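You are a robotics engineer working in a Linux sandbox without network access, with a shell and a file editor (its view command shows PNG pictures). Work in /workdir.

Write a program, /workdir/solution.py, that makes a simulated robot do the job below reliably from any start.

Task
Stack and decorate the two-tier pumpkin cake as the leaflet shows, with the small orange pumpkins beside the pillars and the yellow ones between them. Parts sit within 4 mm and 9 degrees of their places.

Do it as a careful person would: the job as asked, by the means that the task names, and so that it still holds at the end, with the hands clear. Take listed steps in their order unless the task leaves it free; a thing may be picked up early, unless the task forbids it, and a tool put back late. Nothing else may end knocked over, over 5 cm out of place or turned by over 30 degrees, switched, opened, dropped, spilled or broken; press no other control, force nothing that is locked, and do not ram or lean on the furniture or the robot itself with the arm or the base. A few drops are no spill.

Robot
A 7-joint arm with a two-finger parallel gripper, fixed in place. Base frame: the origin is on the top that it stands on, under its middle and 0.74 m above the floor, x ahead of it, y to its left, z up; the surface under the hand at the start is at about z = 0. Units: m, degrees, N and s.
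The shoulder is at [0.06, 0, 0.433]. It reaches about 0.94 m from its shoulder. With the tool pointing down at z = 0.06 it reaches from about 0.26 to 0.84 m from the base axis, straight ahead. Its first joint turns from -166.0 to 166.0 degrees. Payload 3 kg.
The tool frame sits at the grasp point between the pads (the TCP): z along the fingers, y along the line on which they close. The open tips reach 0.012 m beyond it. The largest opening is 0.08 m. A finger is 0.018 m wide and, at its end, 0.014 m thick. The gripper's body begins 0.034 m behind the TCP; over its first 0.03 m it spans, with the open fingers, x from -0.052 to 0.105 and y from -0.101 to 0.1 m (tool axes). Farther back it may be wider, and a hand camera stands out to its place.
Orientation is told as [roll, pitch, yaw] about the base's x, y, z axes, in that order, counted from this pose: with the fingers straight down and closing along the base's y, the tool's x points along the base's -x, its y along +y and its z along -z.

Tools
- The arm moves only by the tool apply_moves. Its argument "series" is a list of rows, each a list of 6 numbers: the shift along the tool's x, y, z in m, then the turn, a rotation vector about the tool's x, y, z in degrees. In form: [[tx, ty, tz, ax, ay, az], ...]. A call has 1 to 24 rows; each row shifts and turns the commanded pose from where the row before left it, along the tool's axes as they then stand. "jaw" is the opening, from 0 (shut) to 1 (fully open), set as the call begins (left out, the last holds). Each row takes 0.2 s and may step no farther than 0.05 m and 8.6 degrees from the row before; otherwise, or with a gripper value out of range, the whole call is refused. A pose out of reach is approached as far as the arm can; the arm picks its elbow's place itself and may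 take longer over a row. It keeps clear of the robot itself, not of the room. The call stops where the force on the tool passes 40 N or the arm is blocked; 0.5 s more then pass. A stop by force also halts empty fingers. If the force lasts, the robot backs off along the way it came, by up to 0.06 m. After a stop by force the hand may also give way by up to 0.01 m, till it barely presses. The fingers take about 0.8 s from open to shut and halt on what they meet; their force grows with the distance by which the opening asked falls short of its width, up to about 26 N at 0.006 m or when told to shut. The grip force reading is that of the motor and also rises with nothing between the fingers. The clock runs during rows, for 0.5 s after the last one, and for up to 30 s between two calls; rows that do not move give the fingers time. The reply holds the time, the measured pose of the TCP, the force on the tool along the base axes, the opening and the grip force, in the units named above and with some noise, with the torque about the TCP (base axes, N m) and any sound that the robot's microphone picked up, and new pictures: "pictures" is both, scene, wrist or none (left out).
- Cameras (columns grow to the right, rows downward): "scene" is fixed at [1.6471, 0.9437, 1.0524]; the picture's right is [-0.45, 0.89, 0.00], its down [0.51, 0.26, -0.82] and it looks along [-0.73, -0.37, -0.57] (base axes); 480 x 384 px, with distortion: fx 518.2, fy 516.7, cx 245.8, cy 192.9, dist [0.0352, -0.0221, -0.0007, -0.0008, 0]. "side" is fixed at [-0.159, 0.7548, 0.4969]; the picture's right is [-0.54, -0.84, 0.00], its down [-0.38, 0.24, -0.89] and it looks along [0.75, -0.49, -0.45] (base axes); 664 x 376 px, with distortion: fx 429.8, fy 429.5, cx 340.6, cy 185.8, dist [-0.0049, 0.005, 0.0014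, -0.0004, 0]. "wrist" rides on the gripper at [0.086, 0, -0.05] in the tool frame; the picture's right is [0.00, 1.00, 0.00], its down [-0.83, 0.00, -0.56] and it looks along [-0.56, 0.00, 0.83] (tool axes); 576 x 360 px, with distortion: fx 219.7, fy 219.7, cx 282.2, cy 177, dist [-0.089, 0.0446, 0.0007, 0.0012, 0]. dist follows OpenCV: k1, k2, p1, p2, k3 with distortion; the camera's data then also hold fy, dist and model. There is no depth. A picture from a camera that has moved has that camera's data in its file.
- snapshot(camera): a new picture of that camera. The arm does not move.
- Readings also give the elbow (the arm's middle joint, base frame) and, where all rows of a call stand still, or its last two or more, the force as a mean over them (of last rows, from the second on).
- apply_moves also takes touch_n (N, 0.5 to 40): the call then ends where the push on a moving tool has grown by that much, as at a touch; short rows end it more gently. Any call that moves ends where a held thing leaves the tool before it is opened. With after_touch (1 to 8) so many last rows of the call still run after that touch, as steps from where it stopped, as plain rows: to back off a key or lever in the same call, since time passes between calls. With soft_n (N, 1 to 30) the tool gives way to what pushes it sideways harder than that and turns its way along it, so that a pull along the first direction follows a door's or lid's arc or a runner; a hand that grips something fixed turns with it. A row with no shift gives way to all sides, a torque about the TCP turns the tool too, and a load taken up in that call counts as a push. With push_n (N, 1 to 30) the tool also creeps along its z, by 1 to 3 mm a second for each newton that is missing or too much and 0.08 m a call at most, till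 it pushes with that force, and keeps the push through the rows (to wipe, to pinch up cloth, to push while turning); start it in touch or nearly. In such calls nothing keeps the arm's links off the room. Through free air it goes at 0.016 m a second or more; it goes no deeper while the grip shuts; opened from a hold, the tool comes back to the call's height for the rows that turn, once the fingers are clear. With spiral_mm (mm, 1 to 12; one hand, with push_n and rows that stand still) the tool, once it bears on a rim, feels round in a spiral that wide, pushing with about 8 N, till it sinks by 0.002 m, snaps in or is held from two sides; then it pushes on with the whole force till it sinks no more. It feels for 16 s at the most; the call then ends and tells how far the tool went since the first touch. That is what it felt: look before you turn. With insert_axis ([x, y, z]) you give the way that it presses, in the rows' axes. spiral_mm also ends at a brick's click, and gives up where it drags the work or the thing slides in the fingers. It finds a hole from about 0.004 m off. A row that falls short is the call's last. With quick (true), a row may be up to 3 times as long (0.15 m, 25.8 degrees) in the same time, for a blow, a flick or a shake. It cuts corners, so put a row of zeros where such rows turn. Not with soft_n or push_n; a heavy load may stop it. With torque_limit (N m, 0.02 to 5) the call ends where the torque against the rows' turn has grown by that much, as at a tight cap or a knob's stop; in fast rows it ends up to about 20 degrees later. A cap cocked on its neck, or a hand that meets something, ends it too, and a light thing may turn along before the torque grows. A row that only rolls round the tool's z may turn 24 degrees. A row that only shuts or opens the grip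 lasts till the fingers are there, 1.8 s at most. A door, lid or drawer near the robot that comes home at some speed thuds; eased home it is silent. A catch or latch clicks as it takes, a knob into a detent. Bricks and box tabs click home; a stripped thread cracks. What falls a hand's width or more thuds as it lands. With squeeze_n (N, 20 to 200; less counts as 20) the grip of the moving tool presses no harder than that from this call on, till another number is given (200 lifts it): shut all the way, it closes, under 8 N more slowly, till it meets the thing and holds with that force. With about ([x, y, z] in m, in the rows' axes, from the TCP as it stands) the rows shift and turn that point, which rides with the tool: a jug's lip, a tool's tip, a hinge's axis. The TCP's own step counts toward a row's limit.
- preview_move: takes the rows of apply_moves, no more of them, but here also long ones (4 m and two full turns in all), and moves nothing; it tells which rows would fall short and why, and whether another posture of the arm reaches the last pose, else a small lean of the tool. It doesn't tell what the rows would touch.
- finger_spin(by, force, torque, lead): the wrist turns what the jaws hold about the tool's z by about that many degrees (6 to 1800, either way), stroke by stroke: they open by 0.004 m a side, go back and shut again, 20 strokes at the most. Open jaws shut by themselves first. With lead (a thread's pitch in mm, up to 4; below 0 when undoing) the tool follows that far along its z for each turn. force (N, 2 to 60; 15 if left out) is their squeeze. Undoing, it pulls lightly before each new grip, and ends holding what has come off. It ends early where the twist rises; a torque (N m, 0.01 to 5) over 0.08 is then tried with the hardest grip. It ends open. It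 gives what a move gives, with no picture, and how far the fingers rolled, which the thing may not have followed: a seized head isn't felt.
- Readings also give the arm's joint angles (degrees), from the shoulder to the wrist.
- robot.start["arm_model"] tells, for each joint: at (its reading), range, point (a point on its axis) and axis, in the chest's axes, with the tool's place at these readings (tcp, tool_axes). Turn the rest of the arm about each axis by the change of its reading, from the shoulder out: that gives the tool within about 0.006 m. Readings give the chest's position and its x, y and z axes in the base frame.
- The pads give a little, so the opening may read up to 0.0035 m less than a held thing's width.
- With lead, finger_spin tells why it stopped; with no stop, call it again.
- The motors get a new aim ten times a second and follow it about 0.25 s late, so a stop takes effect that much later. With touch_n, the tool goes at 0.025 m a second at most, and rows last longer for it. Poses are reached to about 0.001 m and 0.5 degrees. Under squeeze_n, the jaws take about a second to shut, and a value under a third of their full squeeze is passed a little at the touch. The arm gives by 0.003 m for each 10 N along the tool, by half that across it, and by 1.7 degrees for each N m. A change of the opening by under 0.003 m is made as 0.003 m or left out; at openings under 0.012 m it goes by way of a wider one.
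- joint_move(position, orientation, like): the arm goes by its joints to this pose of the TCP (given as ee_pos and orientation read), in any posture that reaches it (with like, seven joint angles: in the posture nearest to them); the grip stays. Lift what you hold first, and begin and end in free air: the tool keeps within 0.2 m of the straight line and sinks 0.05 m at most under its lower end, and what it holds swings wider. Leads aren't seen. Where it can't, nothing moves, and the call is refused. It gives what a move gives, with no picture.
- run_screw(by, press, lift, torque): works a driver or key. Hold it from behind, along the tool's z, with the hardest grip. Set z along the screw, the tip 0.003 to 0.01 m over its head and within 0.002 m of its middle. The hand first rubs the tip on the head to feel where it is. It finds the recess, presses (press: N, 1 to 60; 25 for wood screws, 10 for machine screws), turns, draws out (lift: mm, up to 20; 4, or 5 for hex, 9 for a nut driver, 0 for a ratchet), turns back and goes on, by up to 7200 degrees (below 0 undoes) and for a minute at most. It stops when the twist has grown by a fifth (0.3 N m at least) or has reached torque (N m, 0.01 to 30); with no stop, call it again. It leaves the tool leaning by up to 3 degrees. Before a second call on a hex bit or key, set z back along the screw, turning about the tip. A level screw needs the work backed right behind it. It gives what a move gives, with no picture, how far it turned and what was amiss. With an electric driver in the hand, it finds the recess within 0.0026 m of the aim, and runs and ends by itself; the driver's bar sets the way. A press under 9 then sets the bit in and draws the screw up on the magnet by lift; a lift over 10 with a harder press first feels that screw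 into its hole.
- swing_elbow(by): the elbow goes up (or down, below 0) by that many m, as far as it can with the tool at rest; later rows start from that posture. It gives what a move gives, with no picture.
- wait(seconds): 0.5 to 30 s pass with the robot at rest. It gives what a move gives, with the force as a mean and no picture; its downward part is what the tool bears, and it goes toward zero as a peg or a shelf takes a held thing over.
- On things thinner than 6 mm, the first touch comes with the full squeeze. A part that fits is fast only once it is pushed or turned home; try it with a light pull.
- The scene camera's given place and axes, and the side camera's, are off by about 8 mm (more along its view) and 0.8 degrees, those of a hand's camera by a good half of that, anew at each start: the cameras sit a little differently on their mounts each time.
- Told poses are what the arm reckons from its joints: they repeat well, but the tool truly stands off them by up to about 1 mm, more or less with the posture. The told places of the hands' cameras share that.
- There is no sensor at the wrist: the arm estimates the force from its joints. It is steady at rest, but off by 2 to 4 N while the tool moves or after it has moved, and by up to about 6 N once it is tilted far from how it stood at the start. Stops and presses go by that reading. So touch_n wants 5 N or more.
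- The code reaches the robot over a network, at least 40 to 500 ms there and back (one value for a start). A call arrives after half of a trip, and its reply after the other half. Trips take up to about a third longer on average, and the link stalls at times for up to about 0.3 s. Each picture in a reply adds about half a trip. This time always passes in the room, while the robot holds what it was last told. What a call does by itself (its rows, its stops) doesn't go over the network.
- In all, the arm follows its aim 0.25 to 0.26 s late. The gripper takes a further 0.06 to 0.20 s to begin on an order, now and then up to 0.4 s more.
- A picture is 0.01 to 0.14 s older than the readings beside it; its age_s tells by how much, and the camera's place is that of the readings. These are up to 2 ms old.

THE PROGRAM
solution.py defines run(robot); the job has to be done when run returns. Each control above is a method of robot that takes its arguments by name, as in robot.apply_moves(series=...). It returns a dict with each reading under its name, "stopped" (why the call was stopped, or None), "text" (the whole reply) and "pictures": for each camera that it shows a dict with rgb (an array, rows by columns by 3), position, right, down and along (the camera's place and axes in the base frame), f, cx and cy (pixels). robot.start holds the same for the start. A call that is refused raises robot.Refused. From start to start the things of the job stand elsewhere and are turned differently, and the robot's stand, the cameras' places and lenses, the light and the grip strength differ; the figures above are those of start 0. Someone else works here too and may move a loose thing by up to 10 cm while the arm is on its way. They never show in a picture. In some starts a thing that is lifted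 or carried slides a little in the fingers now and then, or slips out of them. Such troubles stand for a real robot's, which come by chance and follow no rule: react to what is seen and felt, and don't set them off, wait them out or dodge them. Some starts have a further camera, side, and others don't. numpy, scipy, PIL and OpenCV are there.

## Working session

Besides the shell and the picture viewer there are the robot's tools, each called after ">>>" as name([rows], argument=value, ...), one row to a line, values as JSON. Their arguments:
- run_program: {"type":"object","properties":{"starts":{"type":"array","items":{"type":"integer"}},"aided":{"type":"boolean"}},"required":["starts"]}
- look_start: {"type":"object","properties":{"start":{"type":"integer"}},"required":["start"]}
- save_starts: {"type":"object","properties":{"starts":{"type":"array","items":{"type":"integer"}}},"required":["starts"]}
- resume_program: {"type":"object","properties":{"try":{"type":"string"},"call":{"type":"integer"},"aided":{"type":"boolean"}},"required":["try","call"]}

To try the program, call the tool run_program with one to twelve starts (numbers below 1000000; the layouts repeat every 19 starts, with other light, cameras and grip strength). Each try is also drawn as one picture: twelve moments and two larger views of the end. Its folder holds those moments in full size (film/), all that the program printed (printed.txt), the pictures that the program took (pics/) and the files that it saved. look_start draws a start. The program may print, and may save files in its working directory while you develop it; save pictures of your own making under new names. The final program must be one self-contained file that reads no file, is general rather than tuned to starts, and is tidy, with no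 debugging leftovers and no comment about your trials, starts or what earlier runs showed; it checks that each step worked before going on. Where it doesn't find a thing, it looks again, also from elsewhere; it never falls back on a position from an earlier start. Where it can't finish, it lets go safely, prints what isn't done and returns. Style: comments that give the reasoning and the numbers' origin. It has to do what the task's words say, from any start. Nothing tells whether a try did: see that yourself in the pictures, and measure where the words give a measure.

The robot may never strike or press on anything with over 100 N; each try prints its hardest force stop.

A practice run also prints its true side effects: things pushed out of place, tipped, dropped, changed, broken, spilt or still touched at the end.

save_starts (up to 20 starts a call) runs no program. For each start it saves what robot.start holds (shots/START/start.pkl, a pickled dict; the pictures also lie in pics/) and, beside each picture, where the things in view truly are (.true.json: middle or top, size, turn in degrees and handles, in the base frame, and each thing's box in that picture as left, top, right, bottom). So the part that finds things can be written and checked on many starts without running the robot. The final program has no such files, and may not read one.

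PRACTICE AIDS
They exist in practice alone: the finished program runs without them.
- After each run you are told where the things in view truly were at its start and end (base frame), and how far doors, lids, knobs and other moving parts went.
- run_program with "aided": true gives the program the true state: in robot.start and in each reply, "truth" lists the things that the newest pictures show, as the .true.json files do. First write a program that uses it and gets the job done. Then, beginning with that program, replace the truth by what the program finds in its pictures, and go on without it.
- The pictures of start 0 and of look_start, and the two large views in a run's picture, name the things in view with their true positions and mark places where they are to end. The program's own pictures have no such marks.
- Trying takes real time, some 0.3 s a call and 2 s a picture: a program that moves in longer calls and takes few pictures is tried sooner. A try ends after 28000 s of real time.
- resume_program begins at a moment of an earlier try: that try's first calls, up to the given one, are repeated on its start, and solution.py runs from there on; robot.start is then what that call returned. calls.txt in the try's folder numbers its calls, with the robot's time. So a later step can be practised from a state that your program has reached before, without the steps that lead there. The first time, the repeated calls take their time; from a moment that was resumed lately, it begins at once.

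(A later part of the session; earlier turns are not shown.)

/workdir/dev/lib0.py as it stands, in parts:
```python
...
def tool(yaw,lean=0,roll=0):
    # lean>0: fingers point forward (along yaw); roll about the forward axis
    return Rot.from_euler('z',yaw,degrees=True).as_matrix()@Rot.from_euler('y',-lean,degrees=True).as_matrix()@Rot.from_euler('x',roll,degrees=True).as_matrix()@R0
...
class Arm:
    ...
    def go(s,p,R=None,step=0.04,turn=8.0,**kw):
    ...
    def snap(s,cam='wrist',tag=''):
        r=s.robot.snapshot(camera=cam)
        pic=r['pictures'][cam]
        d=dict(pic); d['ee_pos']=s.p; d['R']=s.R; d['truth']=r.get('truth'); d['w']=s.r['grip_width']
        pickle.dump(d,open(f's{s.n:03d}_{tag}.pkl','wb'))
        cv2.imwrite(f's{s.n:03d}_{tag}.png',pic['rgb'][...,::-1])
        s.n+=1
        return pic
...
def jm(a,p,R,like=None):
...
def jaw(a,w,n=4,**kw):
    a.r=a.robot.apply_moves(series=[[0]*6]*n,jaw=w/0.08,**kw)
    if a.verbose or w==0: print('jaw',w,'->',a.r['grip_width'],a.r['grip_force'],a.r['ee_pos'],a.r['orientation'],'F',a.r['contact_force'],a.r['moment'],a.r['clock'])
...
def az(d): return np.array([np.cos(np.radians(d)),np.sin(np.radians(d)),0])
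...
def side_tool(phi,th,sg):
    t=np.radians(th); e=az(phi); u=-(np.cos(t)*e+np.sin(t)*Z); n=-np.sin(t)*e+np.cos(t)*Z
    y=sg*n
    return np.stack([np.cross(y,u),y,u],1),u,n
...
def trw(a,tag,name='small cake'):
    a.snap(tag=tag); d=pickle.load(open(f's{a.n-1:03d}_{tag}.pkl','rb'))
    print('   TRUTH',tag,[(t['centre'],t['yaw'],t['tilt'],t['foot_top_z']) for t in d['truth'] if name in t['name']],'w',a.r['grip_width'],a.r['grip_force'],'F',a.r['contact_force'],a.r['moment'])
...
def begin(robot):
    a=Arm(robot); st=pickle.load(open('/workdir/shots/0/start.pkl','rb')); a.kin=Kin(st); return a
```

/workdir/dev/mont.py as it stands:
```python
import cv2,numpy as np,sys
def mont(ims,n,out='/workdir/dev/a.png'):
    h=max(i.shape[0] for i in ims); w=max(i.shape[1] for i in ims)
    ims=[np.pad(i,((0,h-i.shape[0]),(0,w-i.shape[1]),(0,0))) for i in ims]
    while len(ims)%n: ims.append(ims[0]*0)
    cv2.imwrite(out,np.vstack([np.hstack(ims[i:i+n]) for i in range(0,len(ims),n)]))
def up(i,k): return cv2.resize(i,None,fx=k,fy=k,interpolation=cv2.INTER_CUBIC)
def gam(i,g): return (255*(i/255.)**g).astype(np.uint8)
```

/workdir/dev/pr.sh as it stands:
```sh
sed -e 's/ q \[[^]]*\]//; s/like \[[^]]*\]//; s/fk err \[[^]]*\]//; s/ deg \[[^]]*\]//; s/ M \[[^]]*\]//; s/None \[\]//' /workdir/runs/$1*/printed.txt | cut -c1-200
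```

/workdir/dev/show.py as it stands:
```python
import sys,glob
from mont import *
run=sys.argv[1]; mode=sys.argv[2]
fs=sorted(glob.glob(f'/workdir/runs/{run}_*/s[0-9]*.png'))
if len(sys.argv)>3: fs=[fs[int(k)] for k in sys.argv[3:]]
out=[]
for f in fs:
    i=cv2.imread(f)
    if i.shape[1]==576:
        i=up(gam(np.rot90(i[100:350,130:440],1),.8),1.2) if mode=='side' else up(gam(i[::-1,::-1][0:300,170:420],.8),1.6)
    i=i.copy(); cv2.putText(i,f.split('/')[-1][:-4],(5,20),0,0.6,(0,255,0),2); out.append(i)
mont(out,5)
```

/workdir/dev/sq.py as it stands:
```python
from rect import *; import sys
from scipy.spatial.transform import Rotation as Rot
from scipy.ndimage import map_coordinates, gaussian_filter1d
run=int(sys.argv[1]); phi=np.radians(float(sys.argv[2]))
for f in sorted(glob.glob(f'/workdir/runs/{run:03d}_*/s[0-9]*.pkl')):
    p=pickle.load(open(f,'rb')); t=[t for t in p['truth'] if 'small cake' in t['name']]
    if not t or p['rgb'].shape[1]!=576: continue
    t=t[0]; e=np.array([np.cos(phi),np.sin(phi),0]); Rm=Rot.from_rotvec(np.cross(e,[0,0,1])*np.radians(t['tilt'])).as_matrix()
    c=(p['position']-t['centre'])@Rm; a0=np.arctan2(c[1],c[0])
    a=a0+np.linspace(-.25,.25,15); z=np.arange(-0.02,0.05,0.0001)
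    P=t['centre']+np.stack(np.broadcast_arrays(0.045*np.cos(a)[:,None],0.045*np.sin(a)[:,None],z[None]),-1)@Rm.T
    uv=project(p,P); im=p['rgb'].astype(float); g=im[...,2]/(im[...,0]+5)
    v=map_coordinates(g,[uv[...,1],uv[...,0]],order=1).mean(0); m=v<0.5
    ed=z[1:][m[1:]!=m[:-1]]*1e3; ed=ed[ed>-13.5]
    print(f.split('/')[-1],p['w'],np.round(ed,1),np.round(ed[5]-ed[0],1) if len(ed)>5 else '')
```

>>> resume_program(try="006_start0", call=149, aided=true)

```text
start 0: the program ran to its end; ended at 193 s after 23 calls; force stops 0; side effects: none; picture: runs/025_start0/film.png
truly, at the start (base frame, m): cake pillar middle [0.684, 0.355, 0.07], turned -177.0 degrees; cake pillar middle [0.749, 0.358, 0.07], turned -177.0 degrees; cake pillar middle [0.814, 0.362, 0.07], turned -177.0 degrees; small sugar pumpkin middle [0.262, 0.37, 0.036], turned -178.0 degrees; small sugar pumpkin middle [0.198, 0.368, 0.036], turned -178.0 degrees; small sugar pumpkin middle [0.2, 0.303, 0.036], turned -178.0 degrees; small sugar pumpkin middle [0.265, 0.305, 0.036], turned -178.0 degrees; small sugar pumpkin middle [0.133, 0.365, 0.036], turned -178.0 degrees; small sugar pumpkin middle [0.135, 0.3, 0.036], turned -178.0 degrees; small cake tier middle [0.757, 0.209, 0.073], turned -177.0 degrees; large sugar pumpkin middle [0.244, 0.21, 0.041], turned -178.0 degrees; cinnamon stick middle [0.159, 0.206, 0.032], turned -178.0 degrees; cake leaflet middle [0.465, -0.025, 0.133], turned 180.0 degrees; large cake tier middle [0.465, 0.255, 0.039], turned -180.0 degrees
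truly, at the end (base frame, m): cake pillar middle [0.504, 0.278, 0.07], turned -177.0 degrees; cake pillar middle [0.464, 0.21, 0.07], turned -177.0 degrees; cake pillar middle [0.426, 0.277, 0.07], turned -175.0 degrees; small sugar pumpkin middle [0.262, 0.37, 0.036], turned -178.0 degrees; small sugar pumpkin middle [0.198, 0.368, 0.036], turned -178.0 degrees; small sugar pumpkin middle [0.2, 0.303, 0.036], turned -178.0 degrees; small sugar pumpkin middle [0.265, 0.305, 0.036], turned -178.0 degrees; small sugar pumpkin middle [0.133, 0.365, 0.036], turned -178.0 degrees; small sugar pumpkin middle [0.135, 0.3, 0.036], turned -178.0 degrees; small cake tier middle [0.768, 0.202, 0.075], turned -178.0 degrees; large sugar pumpkin middle [0.244, 0.21, 0.041], turned -178.0 degrees; cinnamon stick middle [0.159, 0.206, 0.032], turned -178.0 degrees; tier board middle [0.755, 0.243, 0.026], turned -177.0 degrees; large cake tier middle [0.465, 0.255, 0.039], turned 180.0 degrees; cake leaflet middle [0.465, -0.025, 0.133], turned 180.0 degrees
jm [0.7214 0.2272 0.196 ] err [0.3 0.  0.5] deg [ 0.2 -0.  -0. ] like [19. 43. -0. 90. -0. 46. 46.] q [19.1, 43.0, -0.2, 90.5, 0.5, 46.3, 45.6] fk err [0.2 0.3 0.3] F [-0.3, 0.5, 0.9] t 174.8 None
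   TRUTH s-34 [([0.757, 0.208, 0.073], -177.0, 0, [0.04, 0.106])] w 0.0796 0.3 F [-0.3, 0.8, 0.8] [-0.17, 0.26, 0.08]
   TRUTH s-32 [([0.758, 0.207, 0.073], -178.0, 0, [0.04, 0.106])] w 0.0799 0.8 F [-0.1, 1.0, 0.5] [-0.15, 0.2, 0.04]
   TRUTH s-30 [([0.76, 0.206, 0.073], -178.0, 0, [0.04, 0.106])] w 0.0799 0.6 F [0.1, 1.9, 1.4] [-0.17, 0.25, 0.06]
   TRUTH w0.077 [([0.762, 0.205, 0.073], -178.0, 0, [0.04, 0.106])] w 0.0763 1.1 F [0.1, 1.0, 1.0] [-0.16, 0.27, 0.04]
   TRUTH w0.074 [([0.764, 0.204, 0.073], -179.0, 0, [0.04, 0.106])] w 0.0731 1.6 F [0.5, 1.0, 1.0] [-0.15, 0.31, 0.04]
   TRUTH w0.071 [([0.765, 0.204, 0.073], -178.0, 0, [0.04, 0.106])] w 0.0706 2.2 F [0.0, 1.1, 1.2] [-0.16, 0.29, 0.02]
go [0.7321 0.2217 0.076 ] err mm [-1.4  1.   0.1] deg [ 0.1  0.  -0. ] F [-3.8, 1.4, 2.0] M [-0.15, 0.33, 0.04] w 0.0706 2.2 q [19 58  0 82  1 39 45] t 189.8 None []
   TRUTH push [([0.766, 0.204, 0.073], -178.0, 0, [0.04, 0.106])] w 0.0706 2.2 F [-3.8, 1.4, 2.0] [-0.15, 0.33, 0.04]
   TRUTH lift [([0.767, 0.203, 0.074], -178.0, 3, [0.036, 0.112])] w 0.0706 1.1 F [-1.8, 1.9, 0.1] [0.0, 0.34, 0.04]
   TRUTH lift2 [([0.768, 0.202, 0.075], -178.0, 6, [0.033, 0.117])] w 0.0698 0.1 F [1.5, -0.1, 0.4] [-0.03, 0.15, -0.18]
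```

```bash
cd /workdir; cat dev/lib0.py > solution.py; cat >> solution.py <<'E'
def run(robot):
    a=begin(robot)
    T=np.array([0.757,0.209,0]); phi=129; sg=1; e=az(phi); d=0.023
    def pose(al,th,w,d,o=0.017,drop=0):
        R,u,n=side_tool(phi,th,sg); al=np.radians(al); L=0.098-d
        rim=T+(-0.03+L*np.cos(al))*e+(0.052+L*np.sin(al)-drop)*Z
        return rim+w/2*n-(0.012-o)*u,R
    jaw(a,0.08); a.go(a.p+0.1*Z)
    th=29
    p,R=pose(0,th,0.08,0,drop=0.002); u=R[:,2]
    jm(a,p-0.02*u+0.12*Z,R,like=np.array([31,50,0,88,-86,56,-129.]))
    a.go(p-0.02*u+0.02*Z,R,step=0.02); a.go(p-0.02*u,R,step=0.004); trw(a,'pre'); a.go(p,R,step=0.004); trw(a,'d0')
    a.go(*pose(0,th,0.08,d,drop=0.002),step=0.004); trw(a,'in')
    for al,th in ((5,21),(10,16),(15,16)):
        a.go(*pose(al,th,0.08,d),step=0.002,turn=1); trw(a,f'a{al}')
    for w in (0.07,0.06,0.055,0.052,0.049,0.046):
        a.go(*pose(15,16,w,d),step=0.002,turn=1); jaw(a,w,2); a.r=robot.wait(seconds=0.5); trw(a,f'w{w}')
    p,R=a.cmd
    a.go(p+0.004*Z,R,step=0.002); trw(a,'lift4')
    a.go(p+0.01*Z,side_tool(phi,12,sg)[0],step=0.002,turn=1); trw(a,'lift10')
    a.go(p+0.03*Z,side_tool(phi,3,sg)[0],step=0.002,turn=1); trw(a,'lift30')
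    a.go(p+0.08*Z,side_tool(phi,-5,sg)[0],step=0.006,turn=2); a.r=robot.wait(seconds=1); trw(a,'level')
    a.r=robot.wait(seconds=20); trw(a,'later')
E
```

```text
(no output)
```

>>> resume_program(try="006_start0", call=149, aided=true)

```text
start 0: the program ran to its end; ended at 246 s after 51 calls; force stops 0; side effects: none; picture: runs/026_start0/film.png
truly, at the start (base frame, m): cake pillar middle [0.684, 0.355, 0.07], turned -177.0 degrees; cake pillar middle [0.749, 0.358, 0.07], turned -177.0 degrees; cake pillar middle [0.814, 0.362, 0.07], turned -177.0 degrees; small sugar pumpkin middle [0.262, 0.37, 0.036], turned -178.0 degrees; small sugar pumpkin middle [0.198, 0.368, 0.036], turned -178.0 degrees; small sugar pumpkin middle [0.2, 0.303, 0.036], turned -178.0 degrees; small sugar pumpkin middle [0.265, 0.305, 0.036], turned -178.0 degrees; small sugar pumpkin middle [0.133, 0.365, 0.036], turned -178.0 degrees; small sugar pumpkin middle [0.135, 0.3, 0.036], turned -178.0 degrees; small cake tier middle [0.757, 0.209, 0.073], turned -177.0 degrees; large sugar pumpkin middle [0.244, 0.21, 0.041], turned -178.0 degrees; cinnamon stick middle [0.159, 0.206, 0.032], turned -178.0 degrees; cake leaflet middle [0.465, -0.025, 0.133], turned 180.0 degrees; large cake tier middle [0.465, 0.255, 0.039], turned -180.0 degrees
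truly, at the end (base frame, m): cake pillar middle [0.504, 0.278, 0.07], turned -177.0 degrees; cake pillar middle [0.464, 0.21, 0.07], turned -177.0 degrees; cake pillar middle [0.426, 0.277, 0.07], turned -175.0 degrees; small sugar pumpkin middle [0.262, 0.37, 0.036], turned -178.0 degrees; small sugar pumpkin middle [0.198, 0.368, 0.036], turned -178.0 degrees; small sugar pumpkin middle [0.2, 0.303, 0.036], turned -178.0 degrees; small sugar pumpkin middle [0.265, 0.305, 0.036], turned -178.0 degrees; small sugar pumpkin middle [0.133, 0.365, 0.036], turned -178.0 degrees; small sugar pumpkin middle [0.135, 0.3, 0.036], turned -178.0 degrees; small cake tier middle [0.804, 0.16, 0.06], turned -172.0 degrees; large sugar pumpkin middle [0.244, 0.21, 0.041], turned -178.0 degrees; cinnamon stick middle [0.159, 0.206, 0.032], turned -178.0 degrees; tier board middle [0.757, 0.241, 0.026], turned -177.0 degrees; large cake tier middle [0.465, 0.255, 0.039], turned 180.0 degrees; cake leaflet middle [0.465, -0.025, 0.133], turned 180.0 degrees
.199, 0.079], -176.0, 15, [0.023, 0.135])] w 0.0698 0.7 F [1.4, -6.0, -2.3] [-0.01, -0.1, 0.1]
   TRUTH w0.06 [([0.765, 0.199, 0.079], -176.0, 14, [0.024, 0.134])] w 0.0601 0.2 F [1.4, -5.5, -2.1] [0.11, -0.13, 0.08]
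   TRUTH w0.055 [([0.766, 0.198, 0.079], -176.0, 15, [0.023, 0.135])] w 0.0551 0.4 F [3.2, -5.7, 1.2] [0.34, -0.01, 0.0]
go [0.7378 0.2327 0.095 ] err mm [ 1.  -0.8  1.7] deg [0.  0.3 0.2] F [2.6, -7.2, 3.9] M [0.29, 0.14, 0.07] w 0.0551 0.5 q [  36   68   -5   75  -81   71 -129] t 202.3 None []
   TRUTH w0.052 [([0.767, 0.197, 0.078], -176.0, 16, [0.02, 0.135])] w 0.0518 1.4 F [0.6, -5.3, -1.2] [0.2, 0.06, 0.11]
go [0.7376 0.233  0.0936] err mm [ 1.5 -1.2  2.7] deg [0.3 0.5 0.3] F [1.1, -5.7, 1.5] M [0.23, 0.11, 0.09] w 0.0518 0.9 q [  36   68   -5   75  -81   70 -130] t 206.3 None []
   TRUTH w0.049 [([0.768, 0.196, 0.076], -175.0, 17, [0.017, 0.135])] w 0.049 2.1 F [0.0, -5.8, -1.2] [0.3, 0.04, 0.26]
go [0.7373 0.2333 0.0921] err mm [ 2.4 -1.4  3.7] deg [0.3 1.  0.4] F [-0.1, -5.9, 1.5] M [0.28, 0.07, 0.26] w 0.0486 2.3 q [  36   68   -5   75  -81   70 -130] t 210.6 None []
   TRUTH w0.046 [([0.769, 0.194, 0.075], -175.0, 17, [0.015, 0.134])] w 0.0464 1.7 F [0.6, -5.6, -0.1] [0.38, 0.06, 0.08]
go [0.7373 0.2333 0.0961] err mm [ 2.7 -2.6  2.4] deg [0.8 1.2 0.4] F [1.2, -5.3, -2.8] M [0.34, 0.1, -0.04] w 0.0468 3.5 q [  36   67   -5   76  -80   69 -130] t 215.0 None []
   TRUTH lift4 [([0.77, 0.194, 0.075], -175.0, 20, [0.011, 0.14])] w 0.0468 3.5 F [1.2, -5.3, -2.8] [0.34, 0.1, -0.04]
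go [0.7373 0.2333 0.1021] err mm [ 3.2 -2.5  3.7] deg [0.7 1.  0.3] F [1.9, -4.9, -1.6] M [0.06, -0.04, -0.16] w 0.0457 0.1 q [  38   68   -6   75  -82   72 -129] t 216.7 stopped in row 4: the held thing left the tool; the commanded pose is now the measured one []
   TRUTH lift10 [([0.804, 0.16, 0.06], -172.0, 27, [-0.011, 0.13])] w 0.0457 0.1 F [1.9, -4.9, -1.6] [0.06, -0.04, -0.16]
go [0.7373 0.2333 0.1221] err mm [1.2 1.6 3.9] deg [ 0.2 -0.2  0.2] F [1.6, -5.8, -3.5] M [-0.2, -0.22, 0.01] w 0.0457 0.0 q [  42   70  -10   73  -84   80 -127] t 219.9 None ['the forearm leant on something, up to 17 N']
   TRUTH lift30 [([0.804, 0.16, 0.06], -172.0, 27, [-0.011, 0.131])] w 0.0457 0.0 F [1.6, -5.8, -3.5] [-0.2, -0.22, 0.01]
   TRUTH level [([0.804, 0.16, 0.06], -172.0, 27, [-0.011, 0.131])] w 0.0457 0.1 F [0.8, -5.8, -4.1] [-0.37, -0.26, 0.03]
   TRUTH later [([0.804, 0.16, 0.06], -172.0, 27, [-0.011, 0.131])] w 0.0457 0.0 F [0.8, -5.8, -3.9] [-0.38, -0.25, 0.04]
```

```bash
cd /workdir; bash dev/pr.sh 026; cd dev; python sq.py 26 129; python show.py 026 side 2 5 8 9 10 11 12 13 14 15
```

```text
jm [0.7182 0.257  0.2123] err [ 0.5  0.4 -0.2]   F [0.2, -3.8, -0.2] t 174.6 None
   TRUTH pre [([0.757, 0.209, 0.073], -177.0, 0, [0.04, 0.106])] w 0.0796 0.0 F [1.2, -4.1, 0.0] [0.05, -0.01, 0.11]
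   TRUTH d0 [([0.757, 0.209, 0.073], -177.0, 0, [0.04, 0.106])] w 0.0796 0.1 F [-0.2, -3.6, -1.1] [0.08, 0.07, 0.09]
go [0.7436 0.2255 0.0826] err mm [-0.5  2.  -0.2] F [-2.8, -0.6, -0.6] w 0.0799 1.0 t 182.4 
   TRUTH in [([0.757, 0.208, 0.073], -177.0, 0, [0.04, 0.106])] w 0.0799 1.0 F [-2.8, -0.6, -0.6] [0.2, 0.06, 0.12]
   TRUTH a5 [([0.76, 0.205, 0.076], -176.0, 5, [0.034, 0.118])] w 0.0799 0.9 F [-0.8, -2.8, -3.5] [0.18, 0.04, 0.15]
   TRUTH a10 [([0.762, 0.202, 0.078], -176.0, 10, [0.029, 0.127])] w 0.0799 0.4 F [1.0, -6.4, -3.2] [0.02, -0.13, 0.02]
   TRUTH a15 [([0.764, 0.2, 0.079], -176.0, 14, [0.024, 0.135])] w 0.0799 0.5 F [1.7, -5.4, -3.1] [-0.06, -0.06, -0.11]
   TRUTH w0.07 [([0.765, 0.199, 0.079], -176.0, 15, [0.023, 0.135])] w 0.0698 0.7 F [1.4, -6.0, -2.3] [-0.01, -0.1, 0.1]
   TRUTH w0.06 [([0.765, 0.199, 0.079], -176.0, 14, [0.024, 0.134])] w 0.0601 0.2 F [1.4, -5.5, -2.1] [0.11, -0.13, 0.08]
   TRUTH w0.055 [([0.766, 0.198, 0.079], -176.0, 15, [0.023, 0.135])] w 0.0551 0.4 F [3.2, -5.7, 1.2] [0.34, -0.01, 0.0]
go [0.7378 0.2327 0.095 ] err mm [ 1.  -0.8  1.7] F [2.6, -7.2, 3.9] w 0.0551 0.5 t 202.3 
   TRUTH w0.052 [([0.767, 0.197, 0.078], -176.0, 16, [0.02, 0.135])] w 0.0518 1.4 F [0.6, -5.3, -1.2] [0.2, 0.06, 0.11]
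go [0.7376 0.233  0.0936] err mm [ 1.5 -1.2  2.7] F [1.1, -5.7, 1.5] w 0.0518 0.9 t 206.3 
   TRUTH w0.049 [([0.768, 0.196, 0.076], -175.0, 17, [0.017, 0.135])] w 0.049 2.1 F [0.0, -5.8, -1.2] [0.3, 0.04, 0.26]
go [0.7373 0.2333 0.0921] err mm [ 2.4 -1.4  3.7] F [-0.1, -5.9, 1.5] w 0.0486 2.3 t 210.6 
   TRUTH w0.046 [([0.769, 0.194, 0.075], -175.0, 17, [0.015, 0.134])] w 0.0464 1.7 F [0.6, -5.6, -0.1] [0.38, 0.06, 0.08]
go [0.7373 0.2333 0.0961] err mm [ 2.7 -2.6  2.4] F [1.2, -5.3, -2.8] w 0.0468 3.5 t 215.0 
   TRUTH lift4 [([0.77, 0.194, 0.075], -175.0, 20, [0.011, 0.14])] w 0.0468 3.5 F [1.2, -5.3, -2.8] [0.34, 0.1, -0.04]
go [0.7373 0.2333 0.1021] err mm [ 3.2 -2.5  3.7] F [1.9, -4.9, -1.6] w 0.0457 0.1 t 216.7 stopped in row 4: the held thing left the tool; the commanded pose is now the measured one []
   TRUTH lift10 [([0.804, 0.16, 0.06], -172.0, 27, [-0.011, 0.13])] w 0.0457 0.1 F [1.9, -4.9, -1.6] [0.06, -0.04, -0.16]
go [0.7373 0.2333 0.1221] err mm [1.2 1.6 3.9] F [1.6, -5.8, -3.5] w 0.0457 0.0 t 219.9 None ['the forearm leant on something, up to 17 N']
   TRUTH lift30 [([0.804, 0.16, 0.06], -172.0, 27, [-0.011, 0.131])] w 0.0457 0.0 F [1.6, -5.8, -3.5] [-0.2, -0.22, 0.01]
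   TRUTH level [([0.804, 0.16, 0.06], -172.0, 27, [-0.011, 0.131])] w 0.0457 0.1 F [0.8, -5.8, -4.1] [-0.37, -0.26, 0.03]
   TRUTH later [([0.804, 0.16, 0.06], -172.0, 27, [-0.011, 0.131])] w 0.0457 0.0 F [0.8, -5.8, -3.9] [-0.38, -0.25, 0.04]
s000_pre.pkl 0.0796 [-7.5 -1.4  3.4 14.5 19.3 27.6] 35.1
s001_d0.pkl 0.0796 [-7.3 -1.1  3.6 14.6 19.4 27.6] 34.9
s002_in.pkl 0.0799 [-7.5 -1.1  3.4 14.6 19.2 27.5] 35.0
s003_a5.pkl 0.0799 [-6.1  0.2  4.9 15.8 20.5 28.8] 34.9
s004_a10.pkl 0.0799 [-6.2 -0.   4.8 15.9 20.7 29. ] 35.2
s005_a15.pkl 0.0799 [-5.1  1.1  5.9 17.  21.8 30.1] 35.2
s006_w0.07.pkl 0.0698 [-12.  -11.6  -6.4  -0.2   4.6  15.9  20.7  29.2] 27.9
s007_w0.06.pkl 0.0601 [-12.1 -11.7  -6.5  -0.3   4.5  15.6  20.3  28.7] 27.7
s008_w0.055.pkl 0.0551 [-12.5 -12.   -6.9  -0.7   4.1  15.2  20.   28.4] 27.7
s009_w0.052.pkl 0.0518 [-6.7 -0.8  3.8 14.3 18.9 26.9] 33.6
s010_w0.049.pkl 0.049 [-10.4 -10.1  -5.4   0.1   4.5  14.6  19.   26.5] 25.0
s011_w0.046.pkl 0.0464 [-4.8  0.5  4.7 14.3 18.5 25.7] 30.5
s012_lift4.pkl 0.0468 [-3.9  1.4  5.6 15.2 19.3 26.5] 30.4
s013_lift10.pkl 0.0457 [-13.3  -7.   -2.7   8.8  13.3  22.5] 35.8
s014_lift30.pkl 0.0457 [-11.5  -5.1  -0.8  11.   15.4  24.7] 36.2
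s015_level.pkl 0.0457 [-9.9 -3.4  0.8 12.3 16.7 26.  39.7] 35.9
s016_later.pkl 0.0457 [-9.9 -3.4  0.9 12.4 16.6 26.  39.8] 35.9
```

View /workdir/dev/a.png

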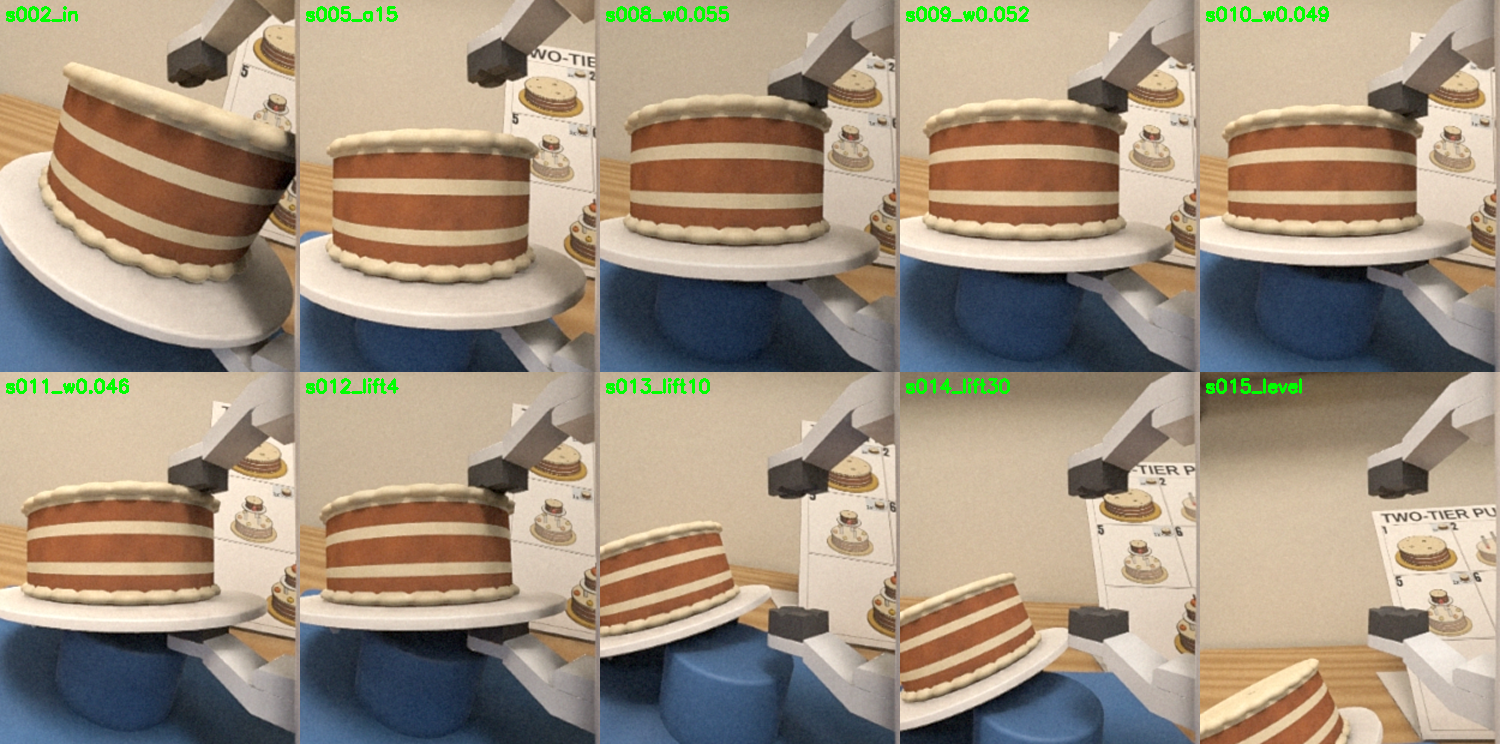

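```bash
cd /workdir; for r in 018 019 020 021 022; do echo "=== $r"; sed -n '/^def run/,$p' runs/${r}_*/solution.py; bash dev/pr.sh $r | cut -c1-170; done
```

```text
=== 018
def run(robot):
    a=Arm(robot); st=pickle.load(open('/workdir/shots/0/start.pkl','rb')); a.kin=Kin(st)
    T=np.array([0.757,0.209,0]); phi=151; sg=1; e=az(phi); floor=0.0135
    def pose(al,s,w,o,th=None):
        al=np.radians(al); L=0.098-s
        rim=T+(-0.03+L*np.cos(al))*e+(0.052+L*np.sin(al))*Z
        th=th or thmin(rim[2],w,o,floor); print('   th',th)
        R,u,n=side_tool(phi,th,sg)
        return rim+w/2*n-(0.012-o)*u,R
    jaw(a,0.013); a.go(a.p+0.1*Z)
    p,R=pose(0,-0.01,0.013,0.0035)
    jm(a,p+0.15*Z,R,like=np.array([31,50,0,88,-86,56,-129.]))
    a.go(p,R,step=0.02); trw(a,'pre')
    a.go(*pose(0,0.0,0.013,0.0035),step=0.003); trw(a,'s0')
    a.go(*pose(0,0.011,0.013,0.0035),step=0.002); trw(a,'s11')
    a.go(*pose(3.5,0.012,0.013,0.0065),step=0.001,turn=1); trw(a,'a3.5')
    a.go(*pose(7,0.0125,0.013,0.0095),step=0.001,turn=1); trw(a,'a7')
    jaw(a,0); trw(a,'shut')
    for al,w,th in ((12,0.008,None),(17,0.006,None),(24,0.004,24)):
        a.go(*pose(al,0.008,w,0.011,th),step=0.002,turn=1); trw(a,f'a{al}')
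    p,R=a.cmd
    a.go(p+0.04*Z,side_tool(phi,10,sg)[0],step=0.005,turn=2); trw(a,'lift')
    a.go(p+0.1*Z,side_tool(phi,0,sg)[0],step=0.006,turn=2); a.r=robot.wait(seconds=1); trw(a,'level')
    a.r=robot.wait(seconds=20); trw(a,'later')
   th 41.0
jm [0.6869 0.2479 0.2125] err [ 0.  -0.5  0.2]   F [-0.2, -4.2, -0.4] t 174.3 None
go [0.6869 0.2479 0.0625] err mm [ 1.4  1.  14.6] F [0.8, -2.9, -0.4] w 0.0126 0.1 t 176.7 stopped in row 8: the force on the tool passed its limit at 40 N (the readings 
   TRUTH pre [([0.757, 0.209, 0.073], -177.0, 0, [0.04, 0.106])] w 0.0126 0.1 F [0.8, -2.9, -0.4] [0.26, 0.11, 0.12]
   th 41.0
   TRUTH s0 [([0.759, 0.207, 0.073], -178.0, 0, [0.04, 0.106])] w 0.0126 0.0 F [2.4, 0.0, 1.6] [0.02, 0.52, -0.09]
   th 41.0
   TRUTH s11 [([0.766, 0.203, 0.073], -177.0, 0, [0.04, 0.106])] w 0.0126 0.2 F [-3.0, -1.1, 0.7] [0.02, 0.24, 0.03]
   th 39.0
   TRUTH a3.5 [([0.767, 0.203, 0.074], -178.0, 3, [0.036, 0.113])] w 0.0126 0.1 F [-2.9, 0.6, -0.6] [0.08, 0.02, 0.01]
   th 37.0
   TRUTH a7 [([0.771, 0.201, 0.075], -177.0, 8, [0.029, 0.121])] w 0.0126 0.0 F [-1.6, -1.2, -0.8] [0.21, -0.17, 0.12]
jaw 0 -> 0.0079 25.8 [0.7119, 0.2346, 0.0715] [53.9, 0.3, -118.5] F [1.0, -1.4, 2.1] [-0.02, -0.4, 0.01] 187.0
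   TRUTH shut [([0.772, 0.2, 0.076], -178.0, 8, [0.03, 0.122])] w 0.0079 25.8 F [1.0, -1.4, 2.1] [-0.02, -0.4, 0.01]
   th 33.5
go [0.7074 0.2365 0.0746] err mm [ 2.4 -2.5  1.4] F [4.7, -4.5, -0.1] w 0.0061 26.5 t 188.8 
   TRUTH a12 [([0.771, 0.2, 0.078], -177.0, 10, [0.028, 0.127])] w 0.0061 26.5 F [4.7, -4.5, -0.1] [-0.05, -0.27, -0.09]
   th 29.0
go [0.7085 0.2359 0.0814] err mm [ 1.6 -1.6  0.7] F [2.3, -5.7, 0.0] w 0.004 25.6 t 190.8 
   TRUTH a17 [([0.771, 0.2, 0.079], -177.0, 14, [0.023, 0.134])] w 0.004 25.6 F [2.3, -5.7, 0.0] [0.0, -0.37, -0.08]
   th 24
   TRUTH a24 [([0.773, 0.199, 0.079], -176.0, 22, [0.014, 0.145])] w 0.0018 26.1 F [2.4, -5.1, -2.1] [0.07, -0.14, -0.02]
   TRUTH lift [([0.773, 0.199, 0.135], -177.0, 10, [0.086, 0.183])] w 0.0022 25.9 F [0.7, -5.4, -6.8] [0.06, -0.1, 0.22]
   TRUTH level [([0.772, 0.2, 0.207], -178.0, 0, [0.174, 0.24])] w 0.0022 25.9 F [1.2, -5.6, -6.9] [-0.05, -0.16, 0.19]
   TRUTH later [([0.772, 0.2, 0.207], -178.0, 0, [0.174, 0.24])] w 0.0022 25.9 F [1.2, -5.7, -6.8] [-0.05, -0.15, 0.19]
=== 019
def run(robot):
    a=begin(robot); t=Tier(a); pose=t.pose
    jaw(a,0.013); a.go(a.p+0.1*Z)
    p,R=pose(0,-0.01,0.013,0.0035)
    jm(a,p+0.15*Z,R,like=np.array([31,50,0,88,-86,56,-129.]))
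    a.go(p+0.015*Z,R,step=0.02);a.go(p,R,step=0.003); trw(a,'pre')
    a.go(*pose(0,0.0,0.013,0.0035),step=0.003)
    a.go(*pose(0,0.011,0.013,0.0035),step=0.002); trw(a,'s11')
    a.go(*pose(3.5,0.012,0.013,0.005),step=0.001,turn=1)
    a.go(*pose(7,0.0125,0.013,0.007),step=0.001,turn=1); trw(a,'a7')
    jaw(a,0,1); trw(a,'shut')
    for t in (1,2,4,10):
        a.r=robot.wait(seconds=t); trw(a,f'w{t}')
jm [0.687  0.2478 0.2125] err [ 0.5 -0.3  0.5]   F [-0.5, -4.1, -0.5] t 174.3 None
go [0.687  0.2478 0.0625] err mm [1.6 0.3 2.4] F [4.8, -3.1, 2.0] w 0.0126 0.0 t 178.1 
   TRUTH pre [([0.757, 0.209, 0.073], -177.0, 0, [0.04, 0.106])] w 0.0126 0.0 F [4.8, -3.1, 2.0] [0.15, 0.49, 0.02]
   TRUTH s11 [([0.766, 0.204, 0.073], -176.0, 0, [0.04, 0.106])] w 0.0126 0.5 F [-3.2, -2.4, 0.2] [0.14, -0.06, 0.13]
   TRUTH a7 [([0.77, 0.202, 0.075], -176.0, 7, [0.031, 0.12])] w 0.0126 0.0 F [-0.2, -2.0, -1.9] [0.18, 0.03, 0.09]
jaw 0 -> 0.0072 26.4 [0.7097, 0.2352, 0.073] [53.9, 0.1, -119.0] F [0.7, -2.6, 1.6] [0.03, -0.3, 0.0] 186.9
   TRUTH shut [([0.772, 0.2, 0.077], -176.0, 9, [0.03, 0.124])] w 0.0072 26.4 F [0.7, -2.6, 1.6] [0.03, -0.3, 0.0]
   TRUTH w1 [([0.772, 0.2, 0.077], -176.0, 9, [0.03, 0.124])] w 0.0072 26.0 F [0.2, -2.4, 2.2] [0.01, -0.34, 0.0]
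   TRUTH w2 [([0.772, 0.2, 0.077], -176.0, 9, [0.03, 0.124])] w 0.0072 25.9 F [0.3, -2.4, 2.0] [0.0, -0.35, -0.02]
   TRUTH w4 [([0.772, 0.2, 0.077], -176.0, 8, [0.03, 0.123])] w 0.0072 26.3 F [1.3, -2.7, 1.8] [0.02, -0.34, 0.02]
   TRUTH w10 [([0.772, 0.2, 0.076], -176.0, 8, [0.03, 0.123])] w 0.0068 26.3 F [0.9, -2.8, 2.2] [0.04, -0.3, 0.01]
=== 020
def run(robot):
    a=begin(robot); t=Tier(a); pose=t.pose
    trw(a,'held')
    jaw(a,0.012); trw(a,'open')
    a.r=robot.wait(seconds=5); trw(a,'open')
   TRUTH held [([0.772, 0.2, 0.076], -176.0, 8, [0.03, 0.123])] w 0.0068 25.8 F [0.9, -2.8, 2.2] [0.04, -0.3, 0.01]
   TRUTH open [([0.772, 0.201, 0.076], -176.0, 9, [0.028, 0.123])] w 0.0119 0.1 F [0.5, -2.7, -1.1] [0.15, -0.03, 0.06]
   TRUTH open [([0.772, 0.201, 0.076], -176.0, 9, [0.028, 0.123])] w 0.0119 0.1 F [0.5, -2.7, -1.1] [0.15, -0.04, 0.06]
=== 021
def run(robot):
    a=begin(robot); t=Tier(a); pose=t.pose
    trw(a,'held')
    jaw(a,0.012); trw(a,'open')
    a.r=robot.wait(seconds=5); trw(a,'open')
   TRUTH held [([0.771, 0.2, 0.078], -177.0, 10, [0.028, 0.127])] w 0.0061 26.1 F [4.7, -4.5, -0.1] [-0.05, -0.27, -0.09]
   TRUTH open [([0.772, 0.198, 0.076], -178.0, 9, [0.029, 0.123])] w 0.0122 0.0 F [2.5, -3.6, -1.4] [0.19, -0.01, -0.03]
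   TRUTH open [([0.772, 0.198, 0.076], -178.0, 9, [0.029, 0.123])] w 0.0122 0.1 F [2.7, -3.5, -1.5] [0.19, -0.03, -0.06]
=== 022
def run(robot):
    a=begin(robot); t=Tier(a); pose=t.pose
    trw(a,'held')
    jaw(a,0.012); trw(a,'open')
    a.r=robot.wait(seconds=5); trw(a,'open')
   TRUTH held [([0.771, 0.2, 0.079], -177.0, 14, [0.023, 0.134])] w 0.004 26.1 F [2.3, -5.7, 0.0] [0.0, -0.37, -0.08]
   TRUTH open [([0.776, 0.198, 0.076], -177.0, 12, [0.025, 0.127])] w 0.0122 0.3 F [0.3, -4.4, -1.1] [0.33, -0.12, 0.12]
   TRUTH open [([0.776, 0.198, 0.076], -177.0, 12, [0.025, 0.127])] w 0.0122 0.2 F [0.6, -4.5, -1.2] [0.33, -0.13, 0.12]
```

```bash
cd /workdir; cat >> dev/lib0.py <<'E'
def trs(a,tag,T,e):
    a.snap(tag=tag); d=pickle.load(open(f's{a.n-1:03d}_{tag}.pkl','rb'))
    t=[t for t in d['truth'] if 'small cake' in t['name']]
    if not t: print(tag,'unseen'); return
    t=t[0]; c=np.array(t['centre']); al=np.radians(t['tilt']); c=c-0.021*(np.cos(al)*Z-np.sin(al)*e)
    u=a.R[:,2]; tip=a.p+0.012*u
    print(f"{tag:8s} shift {(c-T)@e*1e3:5.1f} side {(c-T)@np.cross(Z,e)*1e3:4.1f} z {c[2]*1e3:5.1f} tilt {t['tilt']} yaw {t['yaw']} tip r {(c-tip)@u*1e3:5.1f} w {a.r['grip_width']} f {a.r['grip_force']} err {np.round((a.p-a.cmd[0])*1e3,1)}",[l for l in a.r['text'].split('\n') if ':' not in l or 'sound' in l])
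E
cat dev/lib0.py > solution.py; cat >> solution.py <<'E'
def run(robot):
    a=begin(robot)
    T=np.array([0.757,0.209,0]); phi=125; sg=1; e=az(phi); S=0.012
    R=tool(phi,0); z=0.076*Z
    jaw(a,0.08); a.go(a.p+0.1*Z)
    jm(a,T-0.04*e+z+0.12*Z,R)
    a.go(T-0.04*e+z+0.04*Z,R,step=0.02); a.go(T-0.04*e+z,R,step=0.008)
    a.go(T+(S-0.034)*e+z,R,step=0.003); a.go(T-0.035*e+z,R); a.go(T-0.035*e+z+0.12*Z,R)
    def pose(al,th,w,d,o=0.017,drop=0):
        R,u,n=side_tool(phi,th,sg); al=np.radians(al); L=0.098+S-d
        rim=T+(-0.03+L*np.cos(al))*e+(0.052+L*np.sin(al)-drop)*Z
        return rim+w/2*n-(0.012-o)*u,R
    th=29
    p,R=pose(0,th,0.08,0,drop=0.002); u=R[:,2]
    jm(a,p-0.02*u+0.12*Z,R,like=np.array([31,50,0,88,-86,56,-129.]))
    a.go(p-0.02*u+0.02*Z,R,step=0.02); a.go(p-0.02*u,R,step=0.004); a.go(p,R,step=0.004); trs(a,'d0',T,e)
    a.go(*pose(0,th,0.08,0.021,drop=0.002),step=0.004); trs(a,'in',T,e)
    d=0.028
    for al,th in ((2,24),(4,19),(7,14),(10,10),(13,13)):
        a.go(*pose(al,th,0.08,d),step=0.002,turn=1); trs(a,f'a{al}',T,e)
    for al,w in ((14,0.068),(15,0.058),(16,0.054),(16.5,0.051),(17,0.048)):
        a.go(*pose(al,al,w,d),step=0.002,turn=1); jaw(a,w,2); a.r=robot.wait(seconds=0.5); trs(a,f'w{w}',T,e)
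    p,R=a.cmd
    a.go(p+0.004*Z,side_tool(phi,15,sg)[0],step=0.002,turn=1); trs(a,'lift4',T,e)
    a.go(p+0.01*Z,side_tool(phi,12,sg)[0],step=0.002,turn=1); trs(a,'lift10',T,e)
    a.go(p+0.03*Z,side_tool(phi,8,sg)[0],step=0.002,turn=1); trs(a,'lift30',T,e)
    a.go(p+0.12*Z,side_tool(phi,0,sg)[0],step=0.006,turn=2); a.r=robot.wait(seconds=1); trs(a,'level',T,e)
    a.r=robot.wait(seconds=20); trs(a,'later',T,e)
E
```

```text
(no output)
```

>>> resume_program(try="006_start0", call=149, aided=true)

```text
start 0: the program ran to its end; ended at 255 s after 56 calls; force stops 1, the hardest at 40 N; side effects: none; picture: runs/027_start0/film.png
truly, at the start (base frame, m): cake pillar middle [0.684, 0.355, 0.07], turned -177.0 degrees; cake pillar middle [0.749, 0.358, 0.07], turned -177.0 degrees; cake pillar middle [0.814, 0.362, 0.07], turned -177.0 degrees; small sugar pumpkin middle [0.262, 0.37, 0.036], turned -178.0 degrees; small sugar pumpkin middle [0.198, 0.368, 0.036], turned -178.0 degrees; small sugar pumpkin middle [0.2, 0.303, 0.036], turned -178.0 degrees; small sugar pumpkin middle [0.265, 0.305, 0.036], turned -178.0 degrees; small sugar pumpkin middle [0.133, 0.365, 0.036], turned -178.0 degrees; small sugar pumpkin middle [0.135, 0.3, 0.036], turned -178.0 degrees; small cake tier middle [0.757, 0.209, 0.073], turned -177.0 degrees; large sugar pumpkin middle [0.244, 0.21, 0.041], turned -178.0 degrees; cinnamon stick middle [0.159, 0.206, 0.032], turned -178.0 degrees; cake leaflet middle [0.465, -0.025, 0.133], turned 180.0 degrees; large cake tier middle [0.465, 0.255, 0.039], turned -180.0 degrees
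truly, at the end (base frame, m): cake pillar middle [0.504, 0.278, 0.07], turned -177.0 degrees; cake pillar middle [0.464, 0.21, 0.07], turned -177.0 degrees; cake pillar middle [0.426, 0.277, 0.07], turned -175.0 degrees; small sugar pumpkin middle [0.262, 0.37, 0.036], turned -178.0 degrees; small sugar pumpkin middle [0.198, 0.368, 0.036], turned -178.0 degrees; small sugar pumpkin middle [0.2, 0.303, 0.036], turned -178.0 degrees; small sugar pumpkin middle [0.265, 0.305, 0.036], turned -178.0 degrees; small sugar pumpkin middle [0.133, 0.365, 0.036], turned -178.0 degrees; small sugar pumpkin middle [0.135, 0.3, 0.036], turned -178.0 degrees; small cake tier middle [0.79, 0.163, 0.062], turned -174.0 degrees; large sugar pumpkin middle [0.244, 0.21, 0.041], turned -178.0 degrees; cinnamon stick middle [0.159, 0.206, 0.032], turned -178.0 degrees; tier board middle [0.755, 0.244, 0.026], turned -177.0 degrees; large cake tier middle [0.465, 0.255, 0.039], turned 180.0 degrees; cake leaflet middle [0.465, -0.025, 0.133], turned 180.0 degrees
 56.7 tilt 15 yaw -175.0 tip r  53.2 w 0.0677 f 0.5 err [-0.6  4.2  2. ] []
go [0.7359 0.2392 0.0999] err mm [-1.4  4.3  2. ] deg [-0.4 -0.6 -0.3] F [1.1, -5.3, -0.9] M [0.05, 0.1, 0.13] w 0.0677 0.1 q [  38   71   -5   69  -77   77 -131] t 208.5 None []
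w0.058   shift -14.8 side -1.5 z  55.8 tilt 16 yaw -175.0 tip r  53.5 w 0.058 f 0.6 err [-0.9  4.5  1.7] []
go [0.736  0.239  0.0992] err mm [-1.3  4.3  1.5] deg [-0.1 -0.6 -0.3] F [0.0, -5.4, -0.3] M [0.19, 0.23, 0.19] w 0.058 0.4 q [  37   70   -4   70  -76   76 -131] t 212.1 None []
w0.054   shift -16.6 side -1.1 z  55.9 tilt 17 yaw -175.0 tip r  55.3 w 0.054 f 0.4 err [-1.1  4.2  1.8] []
go [0.736  0.239  0.0983] err mm [-0.9  4.5  1.6] deg [-0.  -0.6 -0.3] F [0.4, -5.6, -0.7] M [0.16, 0.11, 0.2] w 0.054 0.1 q [  37   70   -4   70  -76   75 -131] t 215.6 None []
w0.051   shift -17.5 side -0.6 z  55.9 tilt 17 yaw -175.0 tip r  56.1 w 0.0511 f 0.4 err [-1.   4.4  1.4] []
go [0.736  0.239  0.0975] err mm [-1.3  4.3  1.6] deg [-0.2 -0.8 -0.3] F [0.2, -5.4, -1.7] M [0.13, 0.06, 0.23] w 0.0511 0.1 q [  37   70   -4   70  -76   75 -131] t 219.1 None []
w0.048   shift -18.5 side -0.8 z  56.0 tilt 18 yaw -175.0 tip r  57.1 w 0.0479 f 0.0 err [-1.   4.4  1.5] []
go [0.736  0.239  0.1015] err mm [-0.8  4.1  2. ] deg [-0.2 -0.5 -0.3] F [-0.1, -4.7, -1.8] M [-0.08, -0.13, 0.12] w 0.0479 0.0 q [  38   70   -5   70  -77   76 -131] t 222.9 None []
lift4    shift -46.8 side -0.6 z  43.5 tilt 28 yaw -174.0 tip r  87.5 w 0.0479 f 0.0 err [-0.8  4.1  2. ] []
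go [0.736  0.239  0.1075] err mm [-0.7  4.6  1.7] deg [-0.2 -0.6 -0.2] F [1.0, -5.3, -2.2] M [-0.25, 0.01, -0.05] w 0.0479 0.1 q [  39   71   -6   69  -77   78 -131] t 224.5 None []
lift10   shift -46.8 side -0.6 z  43.5 tilt 28 yaw -174.0 tip r  86.9 w 0.0479 f 0.1 err [-0.7  4.6  1.7] []
go [0.736  0.239  0.1275] err mm [-1.4  4.3  1.9] deg [-0.2 -0.4 -0.1] F [-0.4, -5.2, -3.3] M [-0.31, -0.19, 0.06] w 0.0479 0.0 q [  40   70   -7   70  -78   81 -130] t 227.7 None []
lift30   shift -46.8 side -0.6 z  43.5 tilt 28 yaw -174.0 tip r  86.3 w 0.0479 f 0.0 err [-1.4  4.3  1.9] []
go [0.736  0.239  0.2175] err mm [-2.   4.7  1.9] deg [ 0.  -0.6 -0.2] F [0.2, -4.8, -3.2] M [-0.41, -0.26, 0.0] w 0.0479 0.0 q [  44   62  -11   77  -81   86 -132] t 231.7 None []
level    shift -46.8 side -0.6 z  43.5 tilt 28 yaw -174.0 tip r  75.6 w 0.0479 f 0.1 err [-2.1  4.8  1.9] []
later    shift -46.8 side -0.6 z  43.5 tilt 28 yaw -174.0 tip r  75.6 w 0.0479 f 0.0 err [-2.1  4.8  1.9] []
```

```bash
cd /workdir; bash dev/pr.sh 027; cd dev; python show.py 027 side 1 2 5 8 9 11 12 13 14 15
```

```text
jm [0.7799 0.1762 0.196 ] err [ 0.2 -0.2  0. ]   F [0.2, 0.5, 1.3] t 174.7 None
jm [0.7147 0.2694 0.2123] err [-0.4  0.6 -0.1]   F [1.6, -4.8, -1.4] t 184.7 None
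go [0.7147 0.2694 0.0923] err mm [0.8 0.1 3.5] F [-0.1, -5.9, 7.3] w 0.0796 0.2 t 188.3 
go [0.7247 0.2551 0.0826] err mm [-3.4  5.9  6.2] F [-0.9, -4.7, -2.8] w 0.0796 0.0 t 190.1 stopped in row 5: the force on the tool passed its limit at 40 N (the readings are from after the stop); the
d0       shift   7.2 side -0.2 z  52.0 tilt 0 yaw -176.0 tip r  54.9 w 0.0796 f 0.0 err [0. 0. 0.] []
go [0.7368 0.2379 0.0826] err mm [-1.2  4.3  1.9] F [0.7, -3.9, -0.3] w 0.0796 0.1 t 192.7 
in       shift  -5.6 side -1.0 z  52.0 tilt 0 yaw -177.0 tip r  43.1 w 0.0796 f 0.1 err [-1.2  4.3  1.9] []
go [0.7392 0.2345 0.0894] err mm [-0.9  3.9  2. ] F [0.3, -3.2, -2.5] w 0.0799 0.0 t 194.8 
a2       shift -11.7 side -0.8 z  53.0 tilt 3 yaw -176.0 tip r  46.0 w 0.0799 f 0.0 err [-0.9  3.9  2. ] []
go [0.7375 0.2369 0.0939] err mm [-1.   4.3  1.6] F [1.2, -4.4, -1.7] w 0.0799 0.4 t 197.0 
a4       shift -10.9 side -0.8 z  54.1 tilt 5 yaw -176.0 tip r  47.7 w 0.0799 f 0.4 err [-1.   4.3  1.6] []
go [0.7359 0.2392 0.0996] err mm [-1.4  4.7  1.7] F [0.2, -5.4, -2.7] w 0.0799 0.2 t 199.2 
a7       shift -11.8 side -1.9 z  54.2 tilt 8 yaw -175.0 tip r  50.9 w 0.0799 f 0.2 err [-1.4  4.7  1.7] []
go [0.7347 0.2409 0.1048] err mm [-0.9  4.5  1.9] F [0.4, -5.0, -1.3] w 0.0799 0.9 t 201.2 
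a10      shift -13.0 side -1.6 z  55.4 tilt 11 yaw -175.0 tip r  52.0 w 0.0799 f 0.9 err [-0.9  4.5  1.9] []
go [0.7363 0.2385 0.1083] err mm [-0.9  4.3  2.1] F [0.6, -3.7, -2.5] w 0.0796 0.6 t 203.0 
a13      shift -14.1 side -1.2 z  55.6 tilt 14 yaw -175.0 tip r  52.6 w 0.0796 f 0.6 err [-0.9  4.3  2.1] []
go [0.7361 0.2389 0.1036] err mm [-0.6  4.3  2.1] F [1.3, -5.3, -1.5] w 0.0796 0.5 t 204.6 
w0.068   shift -15.1 side -1.5 z  56.7 tilt 15 yaw -175.0 tip r  53.2 w 0.0677 f 0.5 err [-0.6  4.2  2. ] []
go [0.7359 0.2392 0.0999] err mm [-1.4  4.3  2. ] F [1.1, -5.3, -0.9] w 0.0677 0.1 t 208.5 
w0.058   shift -14.8 side -1.5 z  55.8 tilt 16 yaw -175.0 tip r  53.5 w 0.058 f 0.6 err [-0.9  4.5  1.7] []
go [0.736  0.239  0.0992] err mm [-1.3  4.3  1.5] F [0.0, -5.4, -0.3] w 0.058 0.4 t 212.1 
w0.054   shift -16.6 side -1.1 z  55.9 tilt 17 yaw -175.0 tip r  55.3 w 0.054 f 0.4 err [-1.1  4.2  1.8] []
go [0.736  0.239  0.0983] err mm [-0.9  4.5  1.6] F [0.4, -5.6, -0.7] w 0.054 0.1 t 215.6 
w0.051   shift -17.5 side -0.6 z  55.9 tilt 17 yaw -175.0 tip r  56.1 w 0.0511 f 0.4 err [-1.   4.4  1.4] []
go [0.736  0.239  0.0975] err mm [-1.3  4.3  1.6] F [0.2, -5.4, -1.7] w 0.0511 0.1 t 219.1 
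w0.048   shift -18.5 side -0.8 z  56.0 tilt 18 yaw -175.0 tip r  57.1 w 0.0479 f 0.0 err [-1.   4.4  1.5] []
go [0.736  0.239  0.1015] err mm [-0.8  4.1  2. ] F [-0.1, -4.7, -1.8] w 0.0479 0.0 t 222.9 
lift4    shift -46.8 side -0.6 z  43.5 tilt 28 yaw -174.0 tip r  87.5 w 0.0479 f 0.0 err [-0.8  4.1  2. ] []
go [0.736  0.239  0.1075] err mm [-0.7  4.6  1.7] F [1.0, -5.3, -2.2] w 0.0479 0.1 t 224.5 
lift10   shift -46.8 side -0.6 z  43.5 tilt 28 yaw -174.0 tip r  86.9 w 0.0479 f 0.1 err [-0.7  4.6  1.7] []
go [0.736  0.239  0.1275] err mm [-1.4  4.3  1.9] F [-0.4, -5.2, -3.3] w 0.0479 0.0 t 227.7 
lift30   shift -46.8 side -0.6 z  43.5 tilt 28 yaw -174.0 tip r  86.3 w 0.0479 f 0.0 err [-1.4  4.3  1.9] []
go [0.736  0.239  0.2175] err mm [-2.   4.7  1.9] F [0.2, -4.8, -3.2] w 0.0479 0.0 t 231.7 
level    shift -46.8 side -0.6 z  43.5 tilt 28 yaw -174.0 tip r  75.6 w 0.0479 f 0.1 err [-2.1  4.8  1.9] []
later    shift -46.8 side -0.6 z  43.5 tilt 28 yaw -174.0 tip r  75.6 w 0.0479 f 0.0 err [-2.1  4.8  1.9] []
```

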